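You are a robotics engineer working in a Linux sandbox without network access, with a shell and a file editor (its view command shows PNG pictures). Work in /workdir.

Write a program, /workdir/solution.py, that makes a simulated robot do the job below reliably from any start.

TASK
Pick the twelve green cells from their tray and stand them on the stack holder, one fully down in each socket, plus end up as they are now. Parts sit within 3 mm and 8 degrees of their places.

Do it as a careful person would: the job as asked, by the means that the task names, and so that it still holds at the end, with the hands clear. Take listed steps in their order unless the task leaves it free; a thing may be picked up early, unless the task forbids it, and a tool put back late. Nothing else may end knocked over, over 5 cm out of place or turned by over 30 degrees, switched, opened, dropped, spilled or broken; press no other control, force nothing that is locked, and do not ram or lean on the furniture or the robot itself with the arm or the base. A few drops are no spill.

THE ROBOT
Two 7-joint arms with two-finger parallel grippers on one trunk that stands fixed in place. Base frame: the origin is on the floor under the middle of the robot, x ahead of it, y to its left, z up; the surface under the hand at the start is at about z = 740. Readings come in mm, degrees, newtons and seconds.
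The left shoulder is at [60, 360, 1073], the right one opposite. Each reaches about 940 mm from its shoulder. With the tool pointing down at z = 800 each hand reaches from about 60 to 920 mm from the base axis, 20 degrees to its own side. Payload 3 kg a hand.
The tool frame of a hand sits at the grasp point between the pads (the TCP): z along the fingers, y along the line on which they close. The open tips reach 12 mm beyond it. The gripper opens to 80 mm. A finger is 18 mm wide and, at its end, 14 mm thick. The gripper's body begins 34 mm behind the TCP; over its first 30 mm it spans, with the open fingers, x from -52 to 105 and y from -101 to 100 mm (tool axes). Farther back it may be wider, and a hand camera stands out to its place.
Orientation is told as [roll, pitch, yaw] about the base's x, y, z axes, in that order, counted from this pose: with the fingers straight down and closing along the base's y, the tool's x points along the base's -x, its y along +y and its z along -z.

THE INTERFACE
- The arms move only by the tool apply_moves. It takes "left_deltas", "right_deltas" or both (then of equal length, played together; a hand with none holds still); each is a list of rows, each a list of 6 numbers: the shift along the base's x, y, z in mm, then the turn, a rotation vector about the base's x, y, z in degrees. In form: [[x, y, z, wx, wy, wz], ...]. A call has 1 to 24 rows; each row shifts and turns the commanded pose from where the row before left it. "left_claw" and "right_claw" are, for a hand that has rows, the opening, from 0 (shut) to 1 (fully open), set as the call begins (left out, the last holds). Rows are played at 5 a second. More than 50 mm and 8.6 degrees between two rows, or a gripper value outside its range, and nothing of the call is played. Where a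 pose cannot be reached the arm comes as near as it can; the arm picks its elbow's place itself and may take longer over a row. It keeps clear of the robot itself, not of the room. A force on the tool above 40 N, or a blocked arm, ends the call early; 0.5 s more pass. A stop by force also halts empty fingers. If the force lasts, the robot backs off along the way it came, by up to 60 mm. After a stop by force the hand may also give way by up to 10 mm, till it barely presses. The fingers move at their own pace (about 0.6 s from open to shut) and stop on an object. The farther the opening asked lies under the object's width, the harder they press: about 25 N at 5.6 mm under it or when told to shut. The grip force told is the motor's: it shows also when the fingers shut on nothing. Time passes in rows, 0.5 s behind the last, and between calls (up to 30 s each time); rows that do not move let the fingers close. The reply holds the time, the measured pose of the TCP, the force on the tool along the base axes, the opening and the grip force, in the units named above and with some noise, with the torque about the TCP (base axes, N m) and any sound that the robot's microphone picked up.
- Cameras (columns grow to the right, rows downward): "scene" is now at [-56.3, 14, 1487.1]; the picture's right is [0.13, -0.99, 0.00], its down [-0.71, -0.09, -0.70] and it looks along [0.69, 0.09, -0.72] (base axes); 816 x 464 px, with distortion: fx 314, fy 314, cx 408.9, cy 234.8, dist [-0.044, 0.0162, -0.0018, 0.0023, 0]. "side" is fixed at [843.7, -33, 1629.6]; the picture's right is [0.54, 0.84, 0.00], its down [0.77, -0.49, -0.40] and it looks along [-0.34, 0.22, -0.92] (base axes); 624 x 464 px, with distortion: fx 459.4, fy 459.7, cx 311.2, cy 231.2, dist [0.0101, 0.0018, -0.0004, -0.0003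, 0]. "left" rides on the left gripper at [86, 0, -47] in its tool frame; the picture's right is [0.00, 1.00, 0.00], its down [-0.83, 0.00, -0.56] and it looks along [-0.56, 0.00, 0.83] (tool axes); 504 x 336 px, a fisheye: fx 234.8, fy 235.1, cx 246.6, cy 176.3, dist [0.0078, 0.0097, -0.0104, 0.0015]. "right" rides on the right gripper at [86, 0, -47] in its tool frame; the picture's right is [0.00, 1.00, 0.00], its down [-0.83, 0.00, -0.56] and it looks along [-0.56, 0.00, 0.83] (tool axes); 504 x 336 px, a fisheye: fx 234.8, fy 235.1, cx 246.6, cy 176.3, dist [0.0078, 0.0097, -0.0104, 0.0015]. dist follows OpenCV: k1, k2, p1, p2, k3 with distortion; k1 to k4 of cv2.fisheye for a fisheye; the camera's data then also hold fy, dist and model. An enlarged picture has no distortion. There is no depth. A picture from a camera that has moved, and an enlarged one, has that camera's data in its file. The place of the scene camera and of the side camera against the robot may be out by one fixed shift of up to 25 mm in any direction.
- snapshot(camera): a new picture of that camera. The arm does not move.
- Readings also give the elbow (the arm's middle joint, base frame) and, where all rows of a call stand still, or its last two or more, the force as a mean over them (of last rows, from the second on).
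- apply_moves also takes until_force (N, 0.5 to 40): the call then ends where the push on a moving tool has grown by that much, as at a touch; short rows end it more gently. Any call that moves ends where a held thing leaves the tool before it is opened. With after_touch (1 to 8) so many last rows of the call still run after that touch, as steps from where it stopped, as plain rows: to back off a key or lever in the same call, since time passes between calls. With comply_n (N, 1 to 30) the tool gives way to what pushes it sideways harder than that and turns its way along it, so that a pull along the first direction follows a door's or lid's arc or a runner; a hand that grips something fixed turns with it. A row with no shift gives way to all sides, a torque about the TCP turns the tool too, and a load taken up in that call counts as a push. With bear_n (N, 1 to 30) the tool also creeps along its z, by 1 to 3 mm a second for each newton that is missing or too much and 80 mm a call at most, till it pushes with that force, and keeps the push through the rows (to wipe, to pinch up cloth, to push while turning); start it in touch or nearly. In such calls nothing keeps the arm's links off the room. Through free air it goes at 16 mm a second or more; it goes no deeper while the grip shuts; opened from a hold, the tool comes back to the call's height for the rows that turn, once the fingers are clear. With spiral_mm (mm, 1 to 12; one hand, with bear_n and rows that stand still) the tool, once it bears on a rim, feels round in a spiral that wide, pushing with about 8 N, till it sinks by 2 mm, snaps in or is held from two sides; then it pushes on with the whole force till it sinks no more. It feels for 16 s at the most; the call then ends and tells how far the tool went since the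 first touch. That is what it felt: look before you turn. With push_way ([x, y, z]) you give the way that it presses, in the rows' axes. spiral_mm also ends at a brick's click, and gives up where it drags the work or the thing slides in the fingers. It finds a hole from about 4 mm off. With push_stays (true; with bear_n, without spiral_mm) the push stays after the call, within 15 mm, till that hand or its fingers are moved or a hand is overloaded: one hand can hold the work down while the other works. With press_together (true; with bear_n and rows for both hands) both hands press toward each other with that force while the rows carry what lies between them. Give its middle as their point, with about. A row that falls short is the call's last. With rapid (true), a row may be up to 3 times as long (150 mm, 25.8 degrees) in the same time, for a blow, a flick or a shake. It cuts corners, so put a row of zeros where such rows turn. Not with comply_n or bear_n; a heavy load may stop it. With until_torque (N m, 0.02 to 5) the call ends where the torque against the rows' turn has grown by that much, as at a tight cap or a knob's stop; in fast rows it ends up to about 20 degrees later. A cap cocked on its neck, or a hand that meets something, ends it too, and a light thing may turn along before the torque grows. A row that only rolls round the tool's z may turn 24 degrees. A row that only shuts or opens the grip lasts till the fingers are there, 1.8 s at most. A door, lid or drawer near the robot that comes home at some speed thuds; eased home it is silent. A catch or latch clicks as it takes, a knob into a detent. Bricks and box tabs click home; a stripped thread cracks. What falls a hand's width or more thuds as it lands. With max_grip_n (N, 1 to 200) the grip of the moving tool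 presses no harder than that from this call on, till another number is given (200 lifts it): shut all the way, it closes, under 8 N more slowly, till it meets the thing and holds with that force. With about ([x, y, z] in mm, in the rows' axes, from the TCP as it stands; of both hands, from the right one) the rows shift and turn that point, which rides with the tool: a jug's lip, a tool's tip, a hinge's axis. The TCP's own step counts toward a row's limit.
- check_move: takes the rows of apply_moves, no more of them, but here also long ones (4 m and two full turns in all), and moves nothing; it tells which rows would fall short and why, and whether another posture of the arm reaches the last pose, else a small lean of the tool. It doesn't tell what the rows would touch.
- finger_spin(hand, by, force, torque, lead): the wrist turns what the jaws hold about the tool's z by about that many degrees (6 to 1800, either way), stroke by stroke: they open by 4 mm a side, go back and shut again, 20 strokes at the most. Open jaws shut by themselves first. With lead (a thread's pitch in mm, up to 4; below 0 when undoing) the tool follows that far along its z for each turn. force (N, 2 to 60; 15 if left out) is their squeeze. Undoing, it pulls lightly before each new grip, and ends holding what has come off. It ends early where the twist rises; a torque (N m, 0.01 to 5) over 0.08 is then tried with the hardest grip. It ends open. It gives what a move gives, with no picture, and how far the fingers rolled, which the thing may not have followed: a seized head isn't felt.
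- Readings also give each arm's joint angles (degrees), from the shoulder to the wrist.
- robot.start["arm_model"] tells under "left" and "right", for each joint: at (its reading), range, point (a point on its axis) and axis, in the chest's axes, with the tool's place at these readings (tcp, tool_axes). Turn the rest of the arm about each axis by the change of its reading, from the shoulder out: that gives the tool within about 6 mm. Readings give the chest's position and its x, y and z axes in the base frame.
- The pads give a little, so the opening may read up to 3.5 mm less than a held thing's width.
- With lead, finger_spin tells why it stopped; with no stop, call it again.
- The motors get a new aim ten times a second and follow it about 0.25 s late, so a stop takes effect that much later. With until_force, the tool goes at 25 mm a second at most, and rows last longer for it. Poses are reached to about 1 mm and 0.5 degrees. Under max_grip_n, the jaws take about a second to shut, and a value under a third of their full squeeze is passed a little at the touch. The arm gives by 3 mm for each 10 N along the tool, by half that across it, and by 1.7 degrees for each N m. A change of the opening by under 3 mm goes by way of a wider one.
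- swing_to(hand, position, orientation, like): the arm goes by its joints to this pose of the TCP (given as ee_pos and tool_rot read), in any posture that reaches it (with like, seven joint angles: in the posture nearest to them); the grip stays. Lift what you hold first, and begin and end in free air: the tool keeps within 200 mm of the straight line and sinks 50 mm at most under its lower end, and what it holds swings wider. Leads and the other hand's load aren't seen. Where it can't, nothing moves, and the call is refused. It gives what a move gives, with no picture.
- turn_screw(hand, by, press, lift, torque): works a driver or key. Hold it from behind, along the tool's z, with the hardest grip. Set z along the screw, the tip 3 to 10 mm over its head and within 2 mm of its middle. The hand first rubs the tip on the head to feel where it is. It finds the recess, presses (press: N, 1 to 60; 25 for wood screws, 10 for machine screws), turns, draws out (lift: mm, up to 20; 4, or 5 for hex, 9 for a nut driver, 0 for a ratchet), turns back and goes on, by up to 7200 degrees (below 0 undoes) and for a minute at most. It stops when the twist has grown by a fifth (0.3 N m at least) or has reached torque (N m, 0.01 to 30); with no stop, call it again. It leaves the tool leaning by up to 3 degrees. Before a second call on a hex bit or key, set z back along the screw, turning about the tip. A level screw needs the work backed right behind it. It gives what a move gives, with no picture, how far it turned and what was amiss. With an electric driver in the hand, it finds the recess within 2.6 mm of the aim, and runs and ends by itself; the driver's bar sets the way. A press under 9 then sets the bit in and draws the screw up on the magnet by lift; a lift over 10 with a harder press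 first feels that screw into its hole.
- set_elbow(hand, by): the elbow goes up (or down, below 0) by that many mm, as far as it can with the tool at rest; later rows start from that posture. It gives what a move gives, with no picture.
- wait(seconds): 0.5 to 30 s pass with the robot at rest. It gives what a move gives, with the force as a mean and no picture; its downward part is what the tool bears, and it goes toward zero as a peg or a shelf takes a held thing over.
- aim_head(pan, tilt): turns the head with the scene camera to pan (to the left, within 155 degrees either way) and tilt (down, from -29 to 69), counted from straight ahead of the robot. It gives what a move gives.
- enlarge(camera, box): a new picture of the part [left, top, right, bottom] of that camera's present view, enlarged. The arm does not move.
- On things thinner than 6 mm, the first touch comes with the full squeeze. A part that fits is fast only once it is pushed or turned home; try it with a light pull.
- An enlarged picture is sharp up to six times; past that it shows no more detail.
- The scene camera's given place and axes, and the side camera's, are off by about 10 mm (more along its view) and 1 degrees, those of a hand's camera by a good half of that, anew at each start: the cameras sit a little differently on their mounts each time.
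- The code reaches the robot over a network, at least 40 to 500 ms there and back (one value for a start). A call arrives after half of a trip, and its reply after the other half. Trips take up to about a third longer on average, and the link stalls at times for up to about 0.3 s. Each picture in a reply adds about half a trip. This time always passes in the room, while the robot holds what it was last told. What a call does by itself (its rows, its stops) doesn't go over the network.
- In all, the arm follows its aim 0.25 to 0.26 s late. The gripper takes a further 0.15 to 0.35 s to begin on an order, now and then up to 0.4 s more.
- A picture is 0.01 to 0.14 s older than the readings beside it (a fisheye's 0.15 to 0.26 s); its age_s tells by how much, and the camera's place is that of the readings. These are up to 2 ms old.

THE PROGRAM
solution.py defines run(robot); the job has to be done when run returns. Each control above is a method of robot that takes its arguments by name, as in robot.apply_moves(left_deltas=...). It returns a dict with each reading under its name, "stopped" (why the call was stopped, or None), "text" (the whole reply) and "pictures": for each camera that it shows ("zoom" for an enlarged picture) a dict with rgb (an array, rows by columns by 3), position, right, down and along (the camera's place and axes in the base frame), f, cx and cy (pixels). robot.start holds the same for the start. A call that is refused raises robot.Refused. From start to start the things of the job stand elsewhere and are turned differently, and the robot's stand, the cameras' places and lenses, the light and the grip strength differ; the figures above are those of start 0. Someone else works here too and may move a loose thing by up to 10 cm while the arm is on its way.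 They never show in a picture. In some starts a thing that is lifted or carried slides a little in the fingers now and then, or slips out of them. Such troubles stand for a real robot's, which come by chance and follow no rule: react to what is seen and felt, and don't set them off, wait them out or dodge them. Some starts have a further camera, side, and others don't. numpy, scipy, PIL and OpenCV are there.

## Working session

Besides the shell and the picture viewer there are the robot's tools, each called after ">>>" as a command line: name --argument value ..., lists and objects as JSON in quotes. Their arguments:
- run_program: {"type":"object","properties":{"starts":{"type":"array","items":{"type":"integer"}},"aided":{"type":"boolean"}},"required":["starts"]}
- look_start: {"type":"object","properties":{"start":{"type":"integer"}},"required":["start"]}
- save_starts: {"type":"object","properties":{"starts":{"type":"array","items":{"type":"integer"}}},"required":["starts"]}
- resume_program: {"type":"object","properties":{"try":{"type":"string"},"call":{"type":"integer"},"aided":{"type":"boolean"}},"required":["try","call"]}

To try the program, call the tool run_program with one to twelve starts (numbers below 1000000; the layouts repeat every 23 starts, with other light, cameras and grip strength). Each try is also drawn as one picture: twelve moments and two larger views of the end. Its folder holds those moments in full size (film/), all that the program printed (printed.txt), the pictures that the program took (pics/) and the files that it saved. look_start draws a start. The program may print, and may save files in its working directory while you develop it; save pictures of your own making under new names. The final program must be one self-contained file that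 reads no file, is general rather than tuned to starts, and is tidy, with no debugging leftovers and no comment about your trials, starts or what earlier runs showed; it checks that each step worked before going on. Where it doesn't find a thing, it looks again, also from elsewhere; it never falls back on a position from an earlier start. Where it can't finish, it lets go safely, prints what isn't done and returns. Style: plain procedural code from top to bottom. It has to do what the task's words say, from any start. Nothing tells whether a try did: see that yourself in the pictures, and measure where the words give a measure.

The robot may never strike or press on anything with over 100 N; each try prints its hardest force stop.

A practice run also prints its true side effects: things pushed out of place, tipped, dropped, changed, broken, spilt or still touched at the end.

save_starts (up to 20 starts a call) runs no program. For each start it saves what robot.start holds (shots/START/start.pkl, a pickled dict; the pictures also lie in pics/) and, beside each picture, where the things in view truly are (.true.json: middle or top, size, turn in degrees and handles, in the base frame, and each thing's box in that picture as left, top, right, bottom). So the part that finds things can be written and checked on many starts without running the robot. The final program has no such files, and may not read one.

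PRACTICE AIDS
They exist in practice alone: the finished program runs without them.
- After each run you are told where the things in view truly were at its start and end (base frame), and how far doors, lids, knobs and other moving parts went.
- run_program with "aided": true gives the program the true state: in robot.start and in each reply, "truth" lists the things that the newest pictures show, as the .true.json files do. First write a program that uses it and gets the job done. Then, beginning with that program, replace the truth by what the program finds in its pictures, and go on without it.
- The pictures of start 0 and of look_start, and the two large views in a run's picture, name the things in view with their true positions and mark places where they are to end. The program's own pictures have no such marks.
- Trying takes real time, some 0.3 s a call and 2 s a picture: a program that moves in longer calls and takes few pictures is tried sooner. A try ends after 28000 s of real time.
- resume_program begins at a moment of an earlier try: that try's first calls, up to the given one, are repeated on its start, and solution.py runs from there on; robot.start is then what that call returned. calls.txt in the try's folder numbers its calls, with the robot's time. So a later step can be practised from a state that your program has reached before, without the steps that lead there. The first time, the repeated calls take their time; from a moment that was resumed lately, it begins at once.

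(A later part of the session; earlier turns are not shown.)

View /workdir/pics/side0.png

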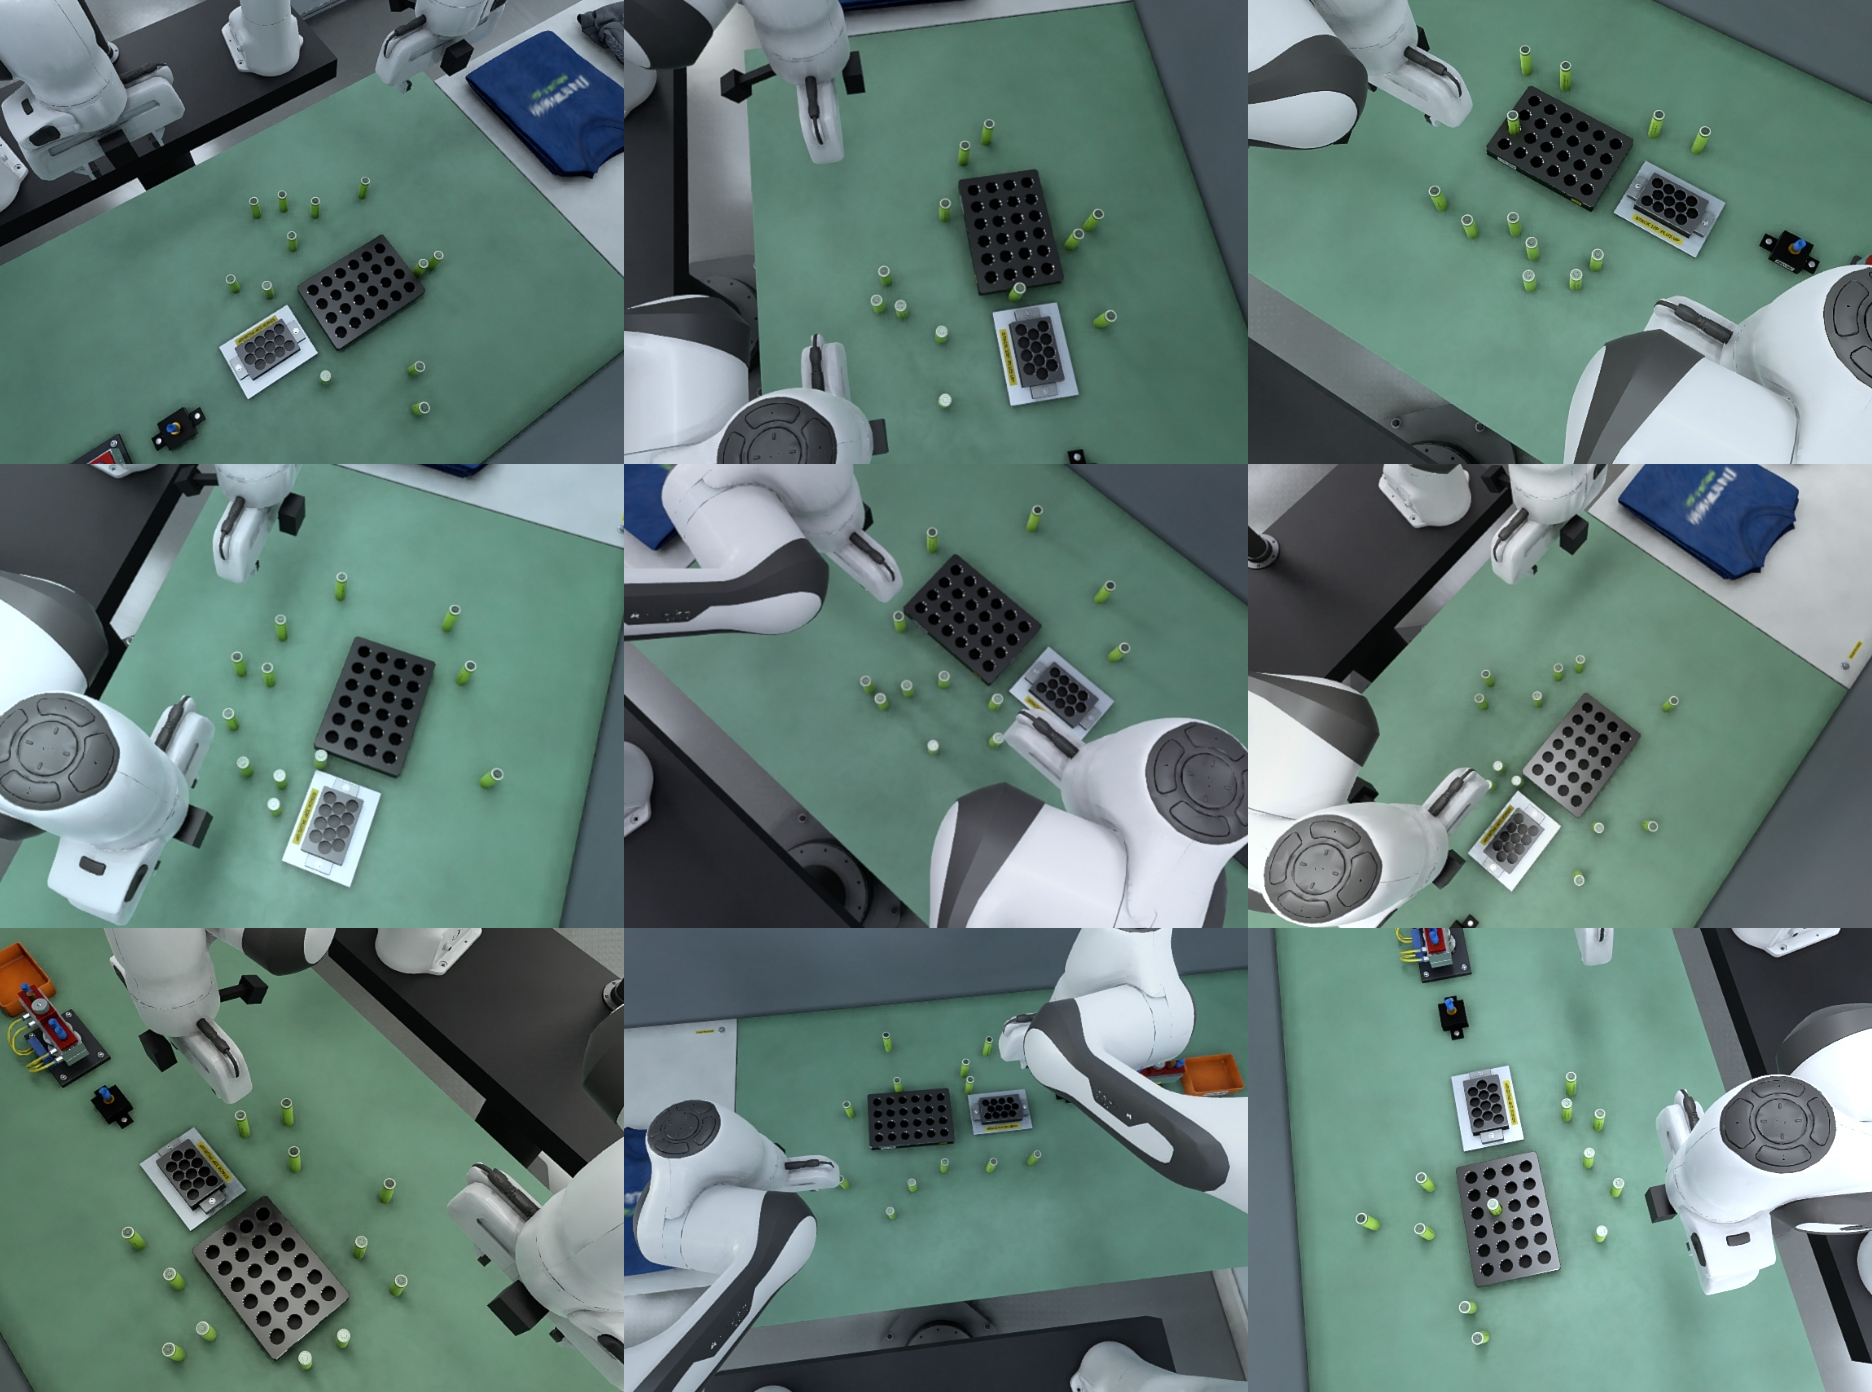

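View /workdir/pics/side1.png

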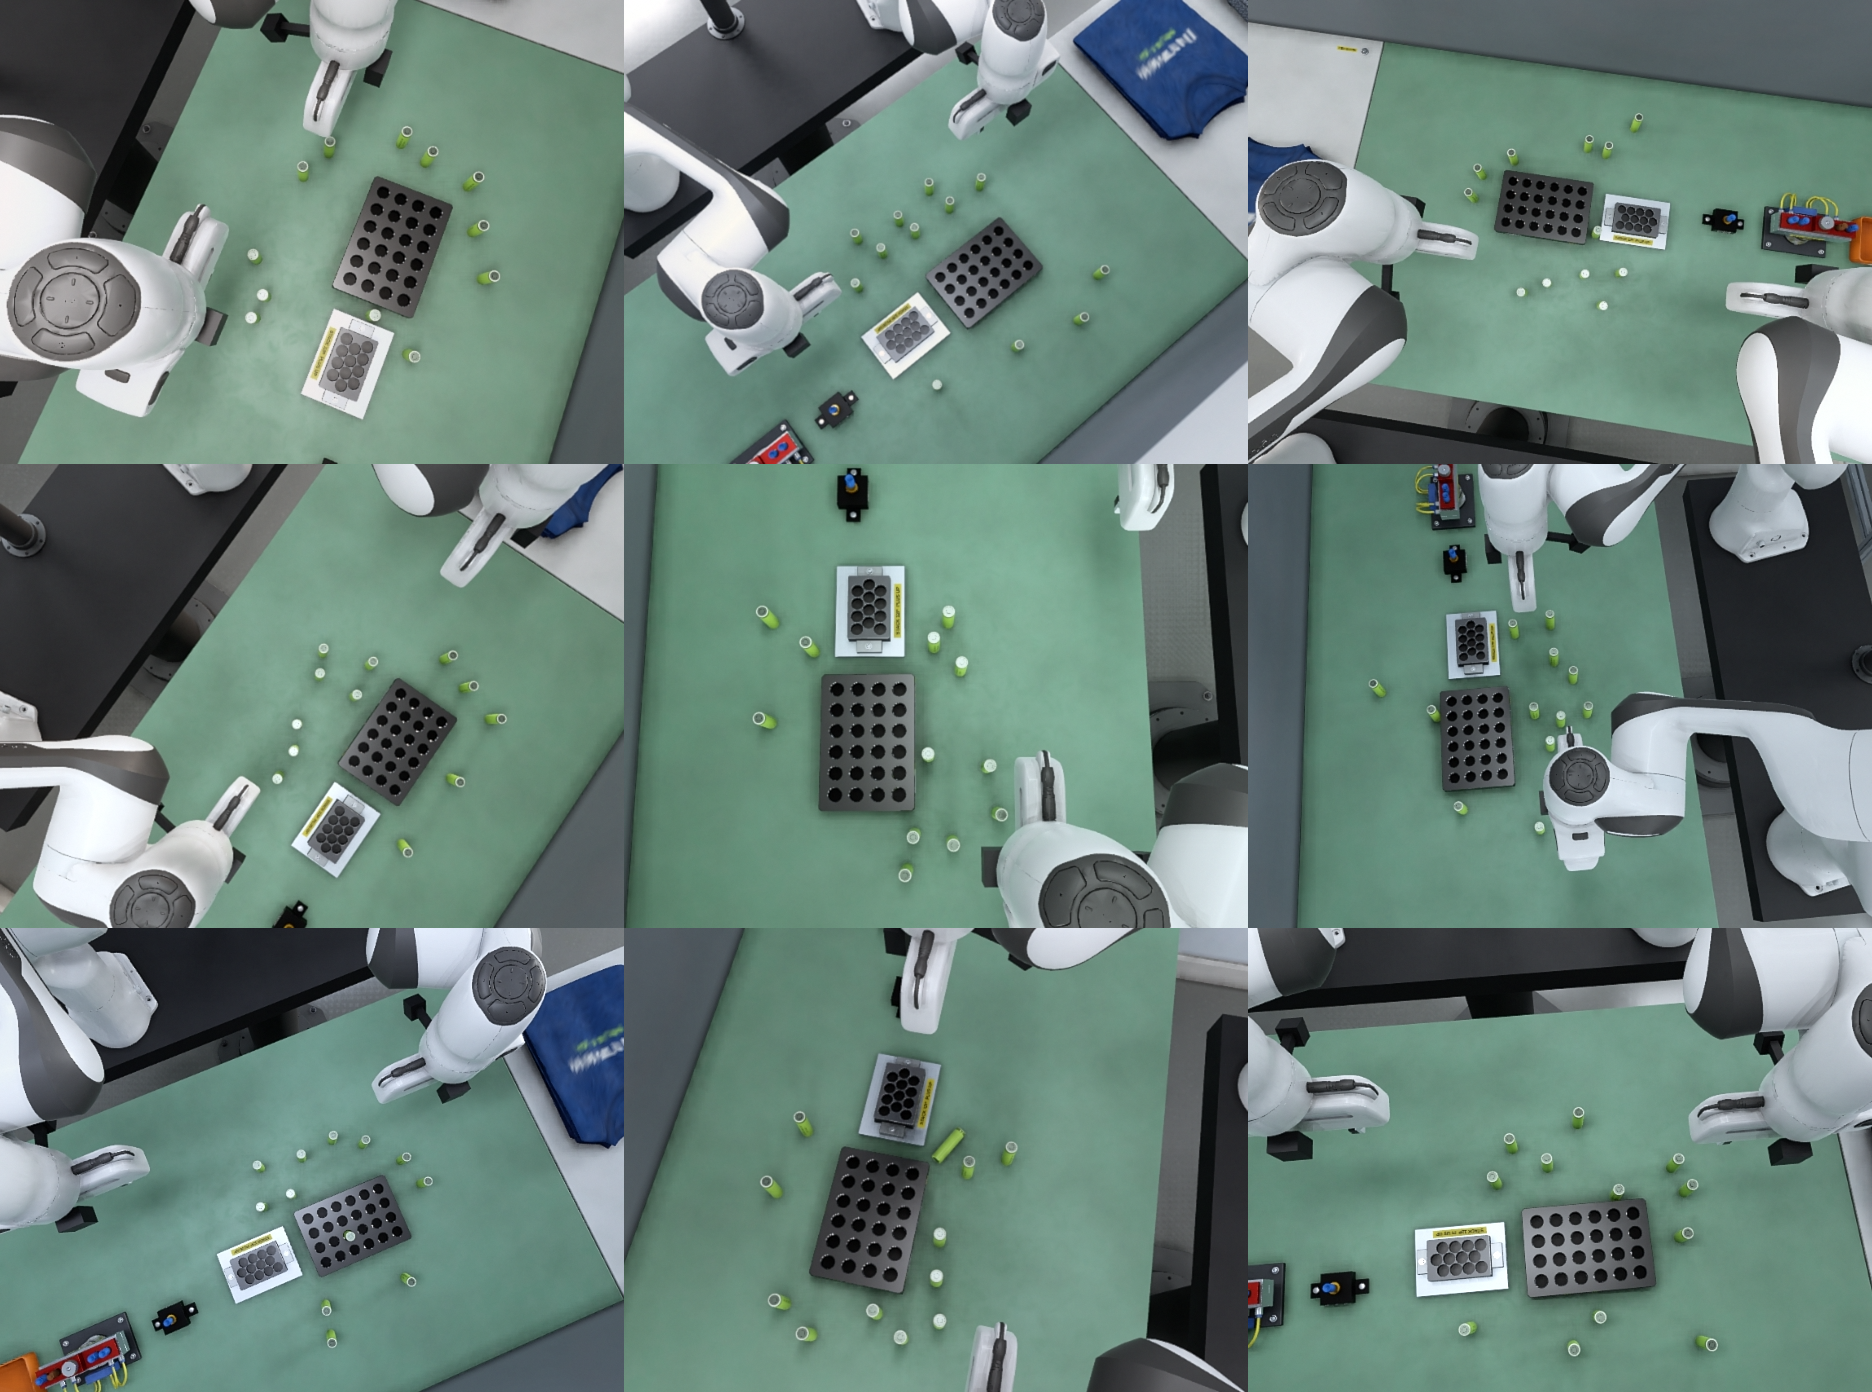

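View /workdir/pics/side2.png

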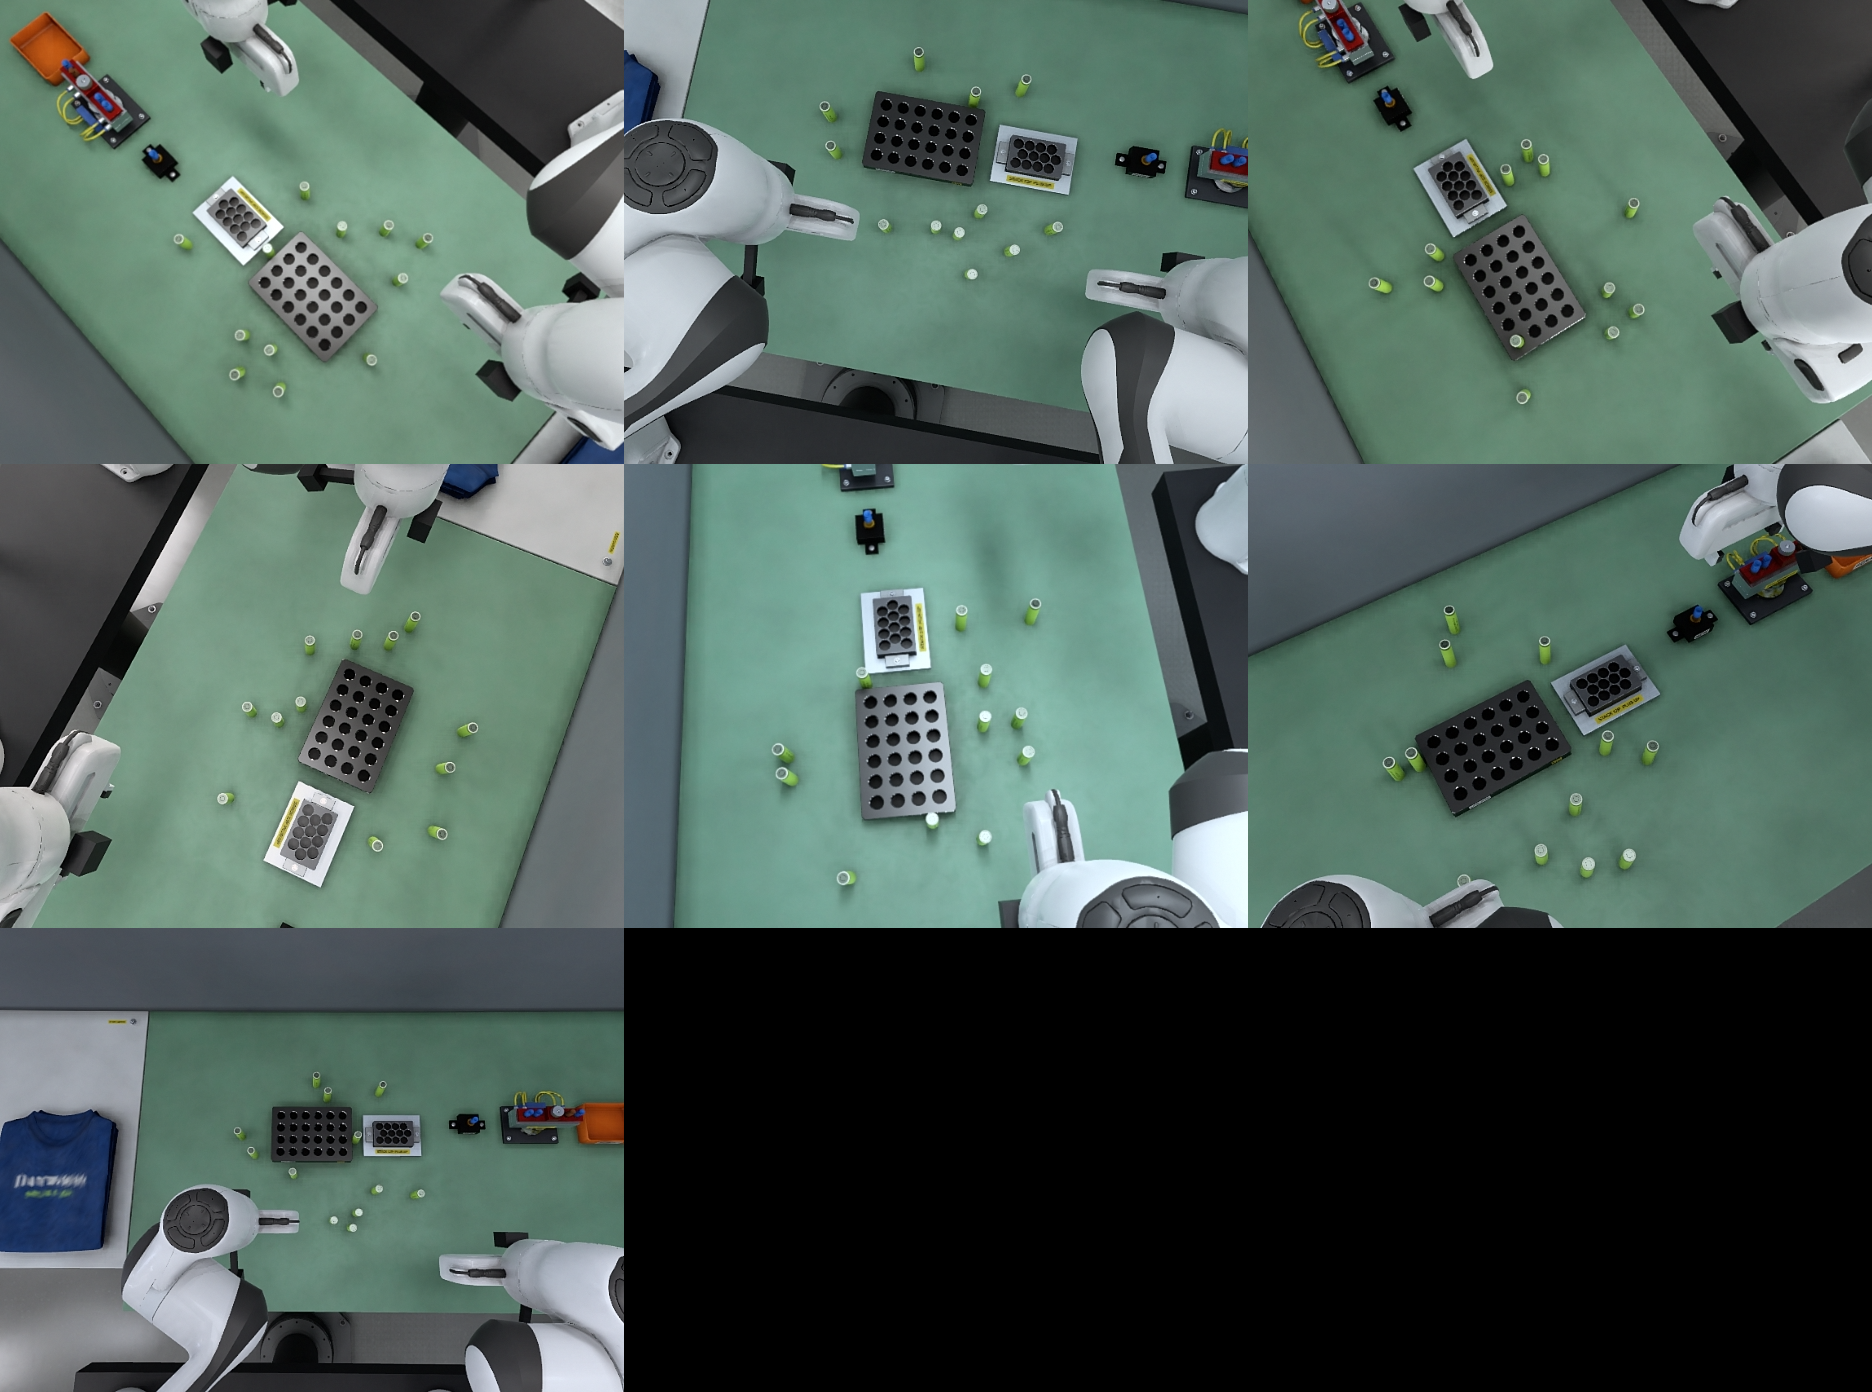

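```bash
cd /workdir; cat > solution.py <<'E'
import numpy as np, pickle
from scipy.spatial.transform import Rotation as R
def run(robot):
    st=robot.start
    cur={h:np.array(st[h+'_ee_pos']) for h in('left','right')}
    rot={h:R.from_euler('xyz',st[h+'_tool_rot'],degrees=True) for h in cur}
    def go(h,p,rpy=(0,0,0),claw=None):
        p=np.array(p,float); r=R.from_euler('xyz',rpy,degrees=True)
        d=p-cur[h]; w=(r*rot[h].inv()).as_rotvec(degrees=True)
        n=int(max(np.ceil(np.linalg.norm(d)/35),np.ceil(np.linalg.norm(w)/8),1))
        rows=[list(d/n)+list(w/n)]*n+[[0]*6]*2
        kw={h+'_deltas':rows}
        if claw is not None: kw[h+'_claw']=claw
        o=robot.apply_moves(**kw)
        cur[h]=p;rot[h]=r
        print(o['text'],list(o['pictures']))
        return o
    log=[]
    go('left',[450,450,1050])
    go('right',[680,20,950])
    log.append(robot.snapshot(camera='right'))
    go('right',[690,20,860],claw=0.3)
    log.append(robot.snapshot(camera='right'))
    go('right',[740,20,860],(0,25,0),claw=1)
    o=robot.snapshot(camera='right');log.append(o)
    print(o['text'])
    o=robot.enlarge(camera='right',box=[150,100,350,300]);log.append(o)
    print(o['text'],{k:v for k,v in o['pictures']['zoom'].items() if k!='rgb'},o['pictures']['zoom']['rgb'].shape)
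    go('right',[600,-300,1000])
    o=robot.enlarge(camera='side',box=[210,300,330,410]);log.append(o)
    print(o['text'],{k:v for k,v in o['pictures']['zoom'].items() if k!='rgb'},o['pictures']['zoom']['rgb'].shape)
    o=robot.enlarge(camera='scene',box=[400,190,500,260]);log.append(o)
    print(o['text'],{k:v for k,v in o['pictures']['zoom'].items() if k!='rgb'},o['pictures']['zoom']['rgb'].shape)
    pickle.dump(log,open('log.pkl','wb'))
E
```

```text
(no output)
```

>>> run_program --starts '[0]' --aided true

```text
start 0: the program ran to its end; ended at 13 s after 11 calls; force stops 0; side effects: none; picture: runs/003_start0/film.png
truly, at the start (base frame, mm): battery cell middle [514.0, 320.0, 772.0], turned -100.0 degrees; battery cell middle [863.0, 185.0, 772.0], turned -160.0 degrees; battery cell middle [719.0, 307.0, 772.0], turned -44.0 degrees; battery cell middle [722.0, 342.0, 772.0], turned 77.0 degrees; battery cell middle [536.0, 129.0, 772.0], turned 111.0 degrees; battery cell middle [449.0, 160.0, 772.0], turned -19.0 degrees; battery cell middle [789.0, 40.0, 772.0], turned -140.0 degrees; battery cell middle [431.0, 105.0, 772.0], turned -47.0 degrees; battery cell middle [550.0, -13.0, 772.0], turned 119.0 degrees; battery cell middle [919.0, 150.0, 772.0], turned 111.0 degrees; battery cell middle [498.0, 209.0, 772.0], turned -67.0 degrees; battery cell middle [597.0, 38.0, 772.0], turned -97.0 degrees; cell tray middle [688.0, 191.0, 752.0], turned -90.0 degrees
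truly, at the end (base frame, mm): battery cell middle [514.0, 320.0, 772.0], turned -100.0 degrees; battery cell middle [863.0, 185.0, 772.0], turned -160.0 degrees; battery cell middle [719.0, 307.0, 772.0], turned -44.0 degrees; battery cell middle [722.0, 342.0, 772.0], turned 77.0 degrees; battery cell middle [536.0, 129.0, 772.0], turned 111.0 degrees; battery cell middle [449.0, 160.0, 772.0], turned -19.0 degrees; battery cell middle [789.0, 40.0, 772.0], turned -140.0 degrees; battery cell middle [431.0, 105.0, 772.0], turned -47.0 degrees; battery cell middle [550.0, -13.0, 772.0], turned 119.0 degrees; battery cell middle [919.0, 150.0, 772.0], turned 111.0 degrees; battery cell middle [498.0, 209.0, 772.0], turned -67.0 degrees; battery cell middle [597.0, 38.0, 772.0], turned -97.0 degrees; suction cup middle [718.0, -320.0, 830.0], turned -90.0 degrees; suction cup middle [718.0, -341.0, 830.0], turned -90.0 degrees; retaining plate middle [718.0, -379.0, 838.0], turned -90.0 degrees; torn suction cup middle [718.0, -417.0, 830.0], turned -90.0 degrees

left_finger_force: 0.0
left_joint angles: [-7.1, -24.6, -5.6, 147.2, -2.8, 57.4, -10.8]
left_elbow: [-2.2, 361.4, 1394.0]
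right_ee_pos: [718.2, 18.9, 859.2]
right_tool_rot: [0.0, 14.5, 0.1]
right_wrist_force: [0.1, 0.4, 0.1]
right_ft_torque: [0.01, 0.03, -0.01]
right_width: 79.7
right_finger_force: 0.0
right_joint angles: [25.9, 74.0, 7.3, 28.7, -0.1, 90.3, 28.7]
right_elbow: [347.1, -209.0, 1080.8]
right hand out of reach, approached as far as the arm can: row 3 (row 3: the arm is stretched; short by 9.0 mm and 4.0 degrees)
right joints allow a turn about the tool's z of: [90.0, -240.0]
chest position: [0.2, 0.2, 1072.8]
chest axes: [[1.0, 0.0, -0.0001], [0.0, 1.0, -0.0001], [0.0001, 0.0001, 1.0]]
head pan, tilt: [7.4, 45.8] []
taken
2.14 times; it has an f, cx and cy of its own {'position': array([645.8,  18.8, 927. ]), 'right': array([-1.1e-03,  1.0e+00, -2.0e-04]), 'down': array([0.9412, 0.001 , 0.3378]), 'along': array([ 3.378e-01,  3.000e-04, -9.412e-01]), 'f': 501.5, 'cx': 242.1, 'cy': 185.7, 'age_s': 0.241} (504, 504, 3)
time_s: 12.8
left_ee_pos: [449.7, 449.5, 1049.7]
left_tool_rot: [0.0, 0.0, 0.0]
left_wrist_force: [0.2, -0.4, -0.4]
left_mean force: [0.21, -0.09, 0.11]
left_ft_torque: [0.01, 0.0, 0.0]
left_width: 79.7
left_finger_force: 0.1
left_joint angles: [-7.1, -24.6, -5.6, 147.2, -2.8, 57.4, -10.7]
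left_elbow: [2.5, 361.3, 1394.0]
right_ee_pos: [578.7, -300.6, 998.5]
right_tool_rot: [-0.1, -10.5, 0.1]
right_wrist_force: [-0.1, -0.6, -0.1]
right_mean force: [-0.44, -0.02, 0.08]
right_ft_torque: [0.01, 0.02, 0.0]
right_width: 79.7
right_finger_force: 0.1
right_joint angles: [7.5, -3.2, -0.7, 137.1, -2.3, 35.7, 8.5]
right_elbow: [120.6, -352.9, 1390.4]
right joints allow a turn about the tool's z of: [110.0, -210.0]
chest position: [-0.0, 0.1, 1072.8]
chest axes: [[1.0, -0.0001, 0.0001], [0.0001, 1.0, 0.0001], [-0.0001, -0.0001, 1.0]]
head pan, tilt: [7.4, 45.8] []
4.18 times; it has an f, cx and cy of its own {'position': array([ 843.7,  -33. , 1629.6]), 'right': array([0.5388, 0.8425, 0.    ]), 'down': array([ 0.7713, -0.4933, -0.4021]), 'along': array([-0.3387,  0.2166, -0.9156]), 'f': 1918.8, 'cx': 483.9, 'cy': -287.0, 'age_s': 0.065} (458, 624, 3)
6.54 times; it has an f, cx and cy of its own {'position': array([ -56.3,   13.9, 1487.1]), 'right': array([ 0.129 , -0.9916,  0.    ]), 'down': array([-0.7112, -0.0925, -0.6968]), 'along': array([ 0.691 ,  0.0899, -0.7172]), 'f': 2052.8, 'cx': 138.6, 'cy': 293.3, 'age_s': 0.088} (459, 816, 3)
```

>>> look_start --start 16

```text
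time_s: 0.0
left_ee_pos: [501.1, 233.2, 1004.3]
left_tool_rot: [0.0, 0.0, 0.0]
left_wrist_force: [0.4, -0.2, 0.0]
left_ft_torque: [-0.01, 0.02, 0.01]
left_width: 80.1
left_finger_force: 0.0
left_joint angles: [9.8, -10.2, 6.2, 140.7, 1.4, 49.4, 15.0]
left_elbow: [83.4, 349.3, 1398.7]
right_ee_pos: [631.6, -232.8, 1082.9]
right_tool_rot: [0.0, 0.0, 0.0]
right_wrist_force: [0.0, 0.6, 0.1]
right_ft_torque: [0.04, 0.0, 0.02]
right_width: 80.2
right_finger_force: 0.1
right_joint angles: [7.9, 6.0, 4.8, 109.2, -0.6, 64.8, 12.9]
right_elbow: [172.4, -339.1, 1377.5]
chest position: [-0.2, 0.0, 1073.2]
chest axes: [[1.0, 0.0004, 0.0], [-0.0004, 1.0, 0.0], [0.0, 0.0, 1.0]]
head pan, tilt: [-5.2, 45.4]
pictures: runs/004_start16/pics/000_scene.png, runs/004_start16/pics/000_right.png, runs/004_start16/pics/000_left.png, runs/004_start16/pics/000_side.png
```

```bash
cd /workdir; ls -R runs/003_start0; cat runs/003_start0/calls.txt | cut -c1-300; head -75 runs/003_start0/printed.txt; cat runs/003_start0/pics/*right.json; python3 -c "
import json
for t in json.load(open('shots/16/pics/000_side.true.json'))['things']: print(t)"
```

```text
runs/003_start0:
calls.txt
film
film.png
log.pkl
pics
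printed.txt
solution.py

runs/003_start0/film:
00_0s.png
01_0s.png
02_7s.png
03_7s.png
04_7s.png
05_7s.png
06_13s.png
07_13s.png
08_13s.png
09_13s.png
10_13s.png
11_13s.png

runs/003_start0/pics:
000_left.json
000_left.png
000_right.json
000_right.png
000_scene.json
000_scene.png
000_side.json
000_side.png
003_right.json
003_right.png
006_right.json
006_right.png
008_right.json
008_right.png
009_zoom.json
009_zoom.png
012_zoom.json
012_zoom.png
013_zoom.json
013_zoom.png
1 1.7 s apply_moves
2 4.6 s apply_moves
3 4.8 s snapshot
4 6.7 s apply_moves
5 6.9 s snapshot
6 8.5 s apply_moves
7 8.7 s snapshot
8 9.0 s enlarge
9 12.8 s apply_moves
10 13.0 s enlarge
11 13.3 s enlarge
time_s: 1.7
left_ee_pos: [449.2, 450.1, 1049.9]
left_tool_rot: [0.0, 0.0, 0.0]
left_wrist_force: [-0.6, 0.1, 0.4]
left_mean force: [-0.29, 0.47, 0.12]
left_ft_torque: [-0.01, 0.02, 0.03]
left_width: 79.7
left_finger_force: 0.1
left_joint angles: [-7.2, -24.7, -5.6, 147.2, -2.8, 57.4, -10.8]
left_elbow: [-2.2, 361.4, 1394.0]
right_ee_pos: [406.6, -55.7, 1072.2]
right_tool_rot: [0.0, 0.0, 0.0]
right_wrist_force: [-0.7, -0.1, 0.2]
right_mean force: [0.11, 0.18, -0.28]
right_ft_torque: [-0.02, -0.01, 0.01]
right_width: 79.8
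right_finger_force: 0.1
right_joint angles: [31.5, -14.9, 9.3, 134.7, 2.8, 60.1, 39.1]
right_elbow: [49.6, -349.3, 1397.3]
left joints allow a turn about the tool's z of: [240.0, -180.0]
chest position: [0.1, 0.2, 1072.8]
chest axes: [[1.0, 0.0, 0.0], [0.0, 1.0, 0.0], [0.0, 0.0, 1.0]]
head pan, tilt: [7.4, 45.8] []
time_s: 4.6
left_ee_pos: [449.6, 450.0, 1049.9]
left_tool_rot: [0.0, 0.0, 0.0]
left_wrist_force: [0.5, -0.4, -0.4]
left_mean force: [0.05, 0.04, -0.11]
left_ft_torque: [0.03, 0.0, 0.0]
left_width: 79.7
left_finger_force: 0.0
left_joint angles: [-7.1, -24.6, -5.6, 147.2, -2.8, 57.4, -10.8]
left_elbow: [-2.2, 361.4, 1394.0]
right_ee_pos: [679.2, 20.7, 948.6]
right_tool_rot: [0.0, 0.0, 0.0]
right_wrist_force: [-0.4, -0.2, 0.5]
right_mean force: [0.61, 0.37, -0.25]
right_ft_torque: [0.0, -0.03, 0.0]
right_width: 79.8
right_finger_force: 0.0
right_joint angles: [27.5, 38.9, 5.5, 79.8, -3.9, 61.4, 33.6]
right_elbow: [290.0, -231.9, 1269.1]
right joints allow a turn about the tool's z of: [90.0, -260.0]
chest position: [0.1, 0.2, 1072.8]
chest axes: [[1.0, 0.0, 0.0], [0.0, 1.0, 0.0], [0.0, 0.0, 1.0]]
head pan, tilt: [7.4, 45.8] []
time_s: 6.7
left_ee_pos: [449.6, 449.9, 1049.9]
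left_tool_rot: [0.0, 0.0, 0.0]
left_wrist_force: [-0.2, -0.1, 0.1]
left_mean force: [-0.07, 0.14, -0.35]
left_ft_torque: [-0.04, 0.0, -0.01]
left_width: 79.7
left_finger_force: 0.1
left_joint angles: [-7.1, -24.6, -5.6, 147.2, -2.8, 57.4, -10.8]
left_elbow: [-2.2, 361.4, 1394.0]
right_ee_pos: [689.2, 20.2, 858.9]
right_tool_rot: [0.0, 0.1, 0.0]
right_wrist_force: [1.0, -1.2, 0.0]
right_mean force: [0.28, 0.06, -0.34]
right_ft_torque: [-0.03, -0.01, 0.0]
right_width: 23.6
right_finger_force: 0.0
right_joint angles: [27.5, 47.6, 4.9, 78.7, -4.4, 54.0, 33.4]
right_elbow: [315.4, -224.3, 1226.6]
right joints allow a turn about the tool's z of: [100.0, -260.0]
chest position: [0.1, 0.2, 1072.8]
chest axes: [[1.0, 0.0, 0.0], [0.0, 1.0, 0.0], [0.0, 0.0, 1.0]]
head pan, tilt: [7.4, 45.8] []
time_s: 8.5
left_ee_pos: [449.6, 449.9, 1049.9]
left_tool_rot: [0.0, 0.0, 0.0]
left_wrist_force: [-0.1, 0.3, -0.8]
left_ft_torque: [0.0, 0.0, 0.01]
left_width: 79.7
{"position": [319.7, -55.9, 1119.9], "right": [0.0006, 1.0, 0.0004], "down": [0.8267, -0.0007, 0.5628], "along": [0.5628, -0.0, -0.8267], "f": 234.8, "cx": 246.6, "cy": 176.3, "fy": 235.1, "dist": [0.0078, 0.0097, -0.0104, 0.0015], "model": "fisheye", "age_s": 0.23}{"position": [592.0, 20.6, 996.7], "right": [0.0005, 1.0, 0.0005], "down": [0.8266, -0.0007, 0.5628], "along": [0.5628, 0.0002, -0.8266], "f": 234.8, "cx": 246.6, "cy": 176.3, "fy": 235.1, "dist": [0.0078, 0.0097, -0.0104, 0.0015], "model": "fisheye", "age_s": 0.231}{"position": [602.0, 20.3, 906.9], "right": [0.0002, 1.0, 0.0001], "down": [0.8275, -0.0002, 0.5615], "along": [0.5615, -0.0001, -0.8275], "f": 234.8, "cx": 246.6, "cy": 176.3, "fy": 235.1, "dist": [0.0078, 0.0097, -0.0104, 0.0015], "model": "fisheye", "age_s": 0.23}{"position": [645.8, 18.7, 927.0], "right":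 [-0.001, 1.0, 0.0], "down": [0.9412, 0.0009, 0.3378], "along": [0.3378, 0.0004, -0.9412], "f": 234.8, "cx": 246.6, "cy": 176.3, "fy": 235.1, "dist": [0.0078, 0.0097, -0.0104, 0.0015], "model": "fisheye", "age_s": 0.233}{'name': 'battery cell', 'centre': [827.0, -133.0, 772.0], 'size': [18.0, 18.0, 65.0], 'yaw': 22.0, 'tilt': 0, 'foot_top_z': [740.0, 805.0], 'box': [170, 183, 189, 208]}
{'name': 'battery cell', 'centre': [847.0, -23.0, 772.0], 'size': [18.0, 18.0, 65.0], 'yaw': -38.0, 'tilt': 0, 'foot_top_z': [740.0, 805.0], 'box': [136, 247, 159, 270]}
{'name': 'battery cell', 'centre': [496.0, -148.0, 772.0], 'size': [18.0, 18.0, 65.0], 'yaw': 52.0, 'tilt': 0, 'foot_top_z': [740.0, 805.0], 'box': [377, 213, 393, 238]}
{'name': 'battery cell', 'centre': [555.0, 124.0, 772.0], 'size': [18.0, 18.0, 65.0], 'yaw': -102.0, 'tilt': 0, 'foot_top_z': [740.0, 805.0], 'box': [309, 386, 322, 400]}
{'name': 'battery cell', 'centre': [593.0, -152.0, 749.0], 'size': [18.0, 18.0, 65.0], 'yaw': 151.0, 'tilt': 90, 'foot_top_z': [737.0, 761.0], 'box': [308, 199, 341, 235]}
{'name': 'battery cell', 'centre': [788.0, 141.0, 772.0], 'size': [18.0, 18.0, 65.0], 'yaw': 126.0, 'tilt': 0, 'foot_top_z': [740.0, 805.0], 'box': [144, 366, 167, 382]}
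{'name': 'battery cell', 'centre': [738.0, 177.0, 772.0], 'size': [18.0, 18.0, 65.0], 'yaw': 18.0, 'tilt': 0, 'foot_top_z': [740.0, 805.0], 'box': [172, 398, 193, 413]}
{'name': 'battery cell', 'centre': [649.0, 129.0, 772.0], 'size': [18.0, 18.0, 65.0], 'yaw': 154.0, 'tilt': 0, 'foot_top_z': [740.0, 805.0], 'box': [242, 376, 259, 392]}
{'name': 'battery cell', 'centre': [578.0, 4.0, 772.0], 'size': [18.0, 18.0, 65.0], 'yaw': -124.0, 'tilt': 0, 'foot_top_z': [740.0, 805.0], 'box': [310, 300, 322, 319]}
{'name': 'battery cell', 'centre': [604.0, 156.0, 772.0], 'size': [18.0, 18.0, 65.0], 'yaw': -63.0, 'tilt': 0, 'foot_top_z': [740.0, 805.0], 'box': [270, 402, 284, 417]}
{'name': 'battery cell', 'centre': [556.0, -113.0, 772.0], 'size': [18.0, 18.0, 65.0], 'yaw': -32.0, 'tilt': 0, 'foot_top_z': [740.0, 805.0], 'box': [337, 228, 351, 251]}
{'name': 'battery cell', 'centre': [571.0, 64.0, 772.0], 'size': [18.0, 18.0, 65.0], 'yaw': 150.0, 'tilt': 0, 'foot_top_z': [740.0, 805.0], 'box': [306, 341, 319, 359]}
{'name': 'suction cup', 'centre': [718.0, -419.0, 770.0], 'size': [18.0, 18.0, 52.0], 'yaw': -90.0, 'tilt': 0, 'foot_top_z': [744.0, 796.0]}
{'name': 'suction cup', 'centre': [718.0, -520.0, 830.0], 'size': [18.0, 18.0, 52.0], 'yaw': -90.0, 'tilt': 0, 'foot_top_z': [804.0, 856.0]}
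{'name': 'cell tray', 'centre': [688.0, -9.0, 752.0], 'size': [208.0, 144.0, 24.0], 'yaw': -90.0, 'tilt': 0, 'foot_top_z': [740.0, 764.0], 'box': [185, 218, 306, 366]}
{'name': 'suction cup', 'centre': [718.0, -541.0, 830.0], 'size': [18.0, 18.0, 52.0], 'yaw': -90.0, 'tilt': 0, 'foot_top_z': [804.0, 856.0]}
```

View /workdir/runs/003_start0/film.png

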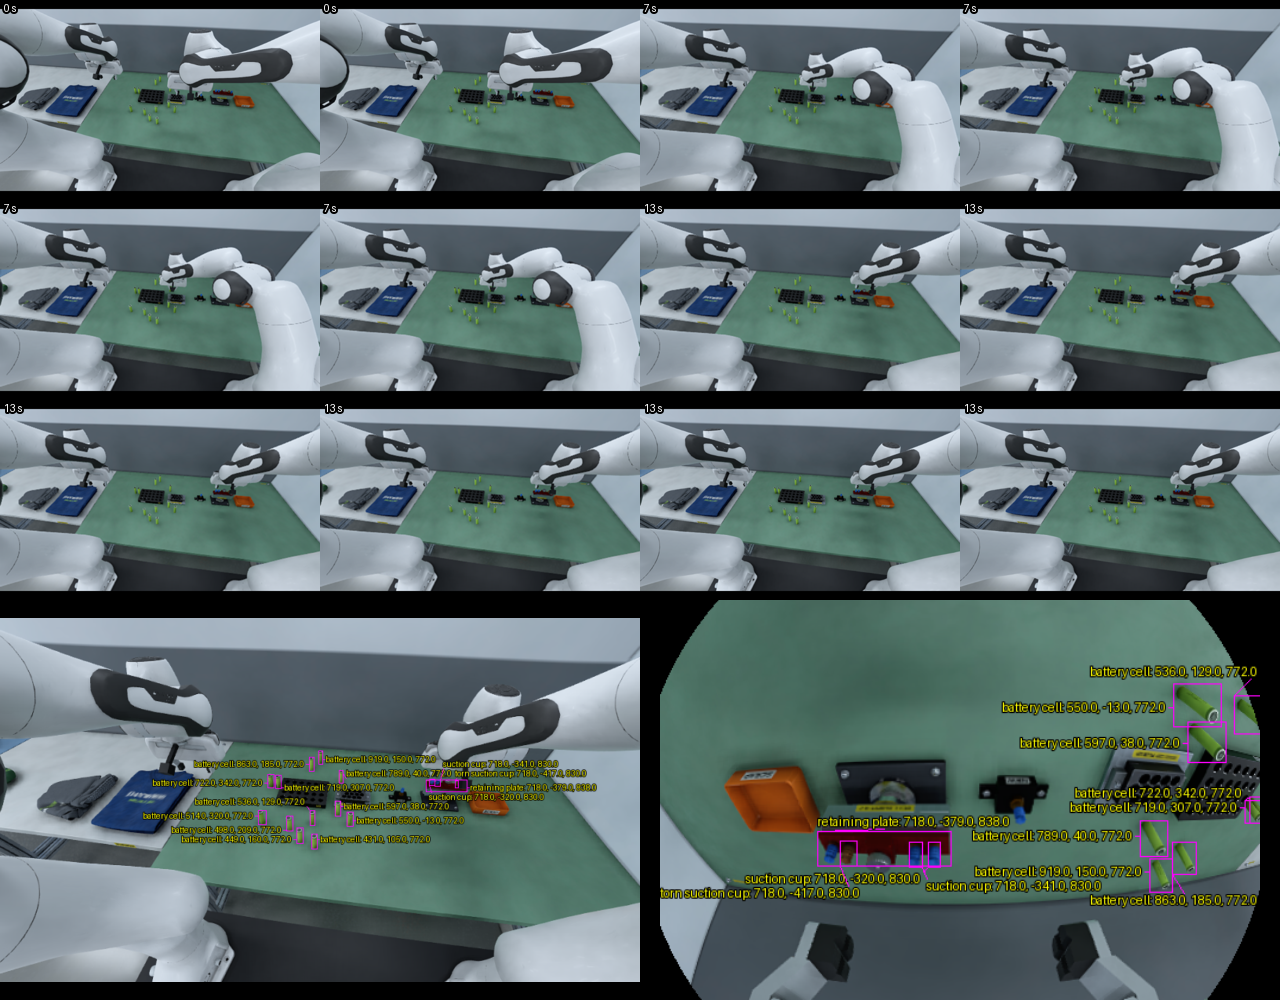

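```bash
cd /workdir; cat > mont.py <<'E'
import sys
from PIL import Image, ImageDraw
def mont(files,out,cols=3,scale=1.0,label=True):
    ims=[Image.open(f).convert('RGB') if isinstance(f,str) else Image.fromarray(f) for f in files]
    ims=[i.resize((int(i.width*scale),int(i.height*scale)),Image.LANCZOS) if scale!=1 else i for i in ims]
    w=max(i.width for i in ims);h=max(i.height for i in ims)
    rows=(len(ims)+cols-1)//cols
    M=Image.new('RGB',(w*cols,h*rows))
    for k,i in enumerate(ims):
        if label and isinstance(files[k],str): ImageDraw.Draw(i).text((3,3),files[k].split('/')[-1],fill=(255,255,0))
        M.paste(i,((k%cols)*w,(k//cols)*h))
    M.save(out)
if __name__=='__main__':
    mont(sys.argv[4:],sys.argv[1],int(sys.argv[2]),float(sys.argv[3]))
E
P=runs/003_start0/pics; python3 mont.py pics/m.png 3 1 $P/003_right.png $P/006_right.png $P/008_right.png $P/009_zoom.png $P/012_zoom.png $P/013_zoom.png
```

```text
(no output)
```

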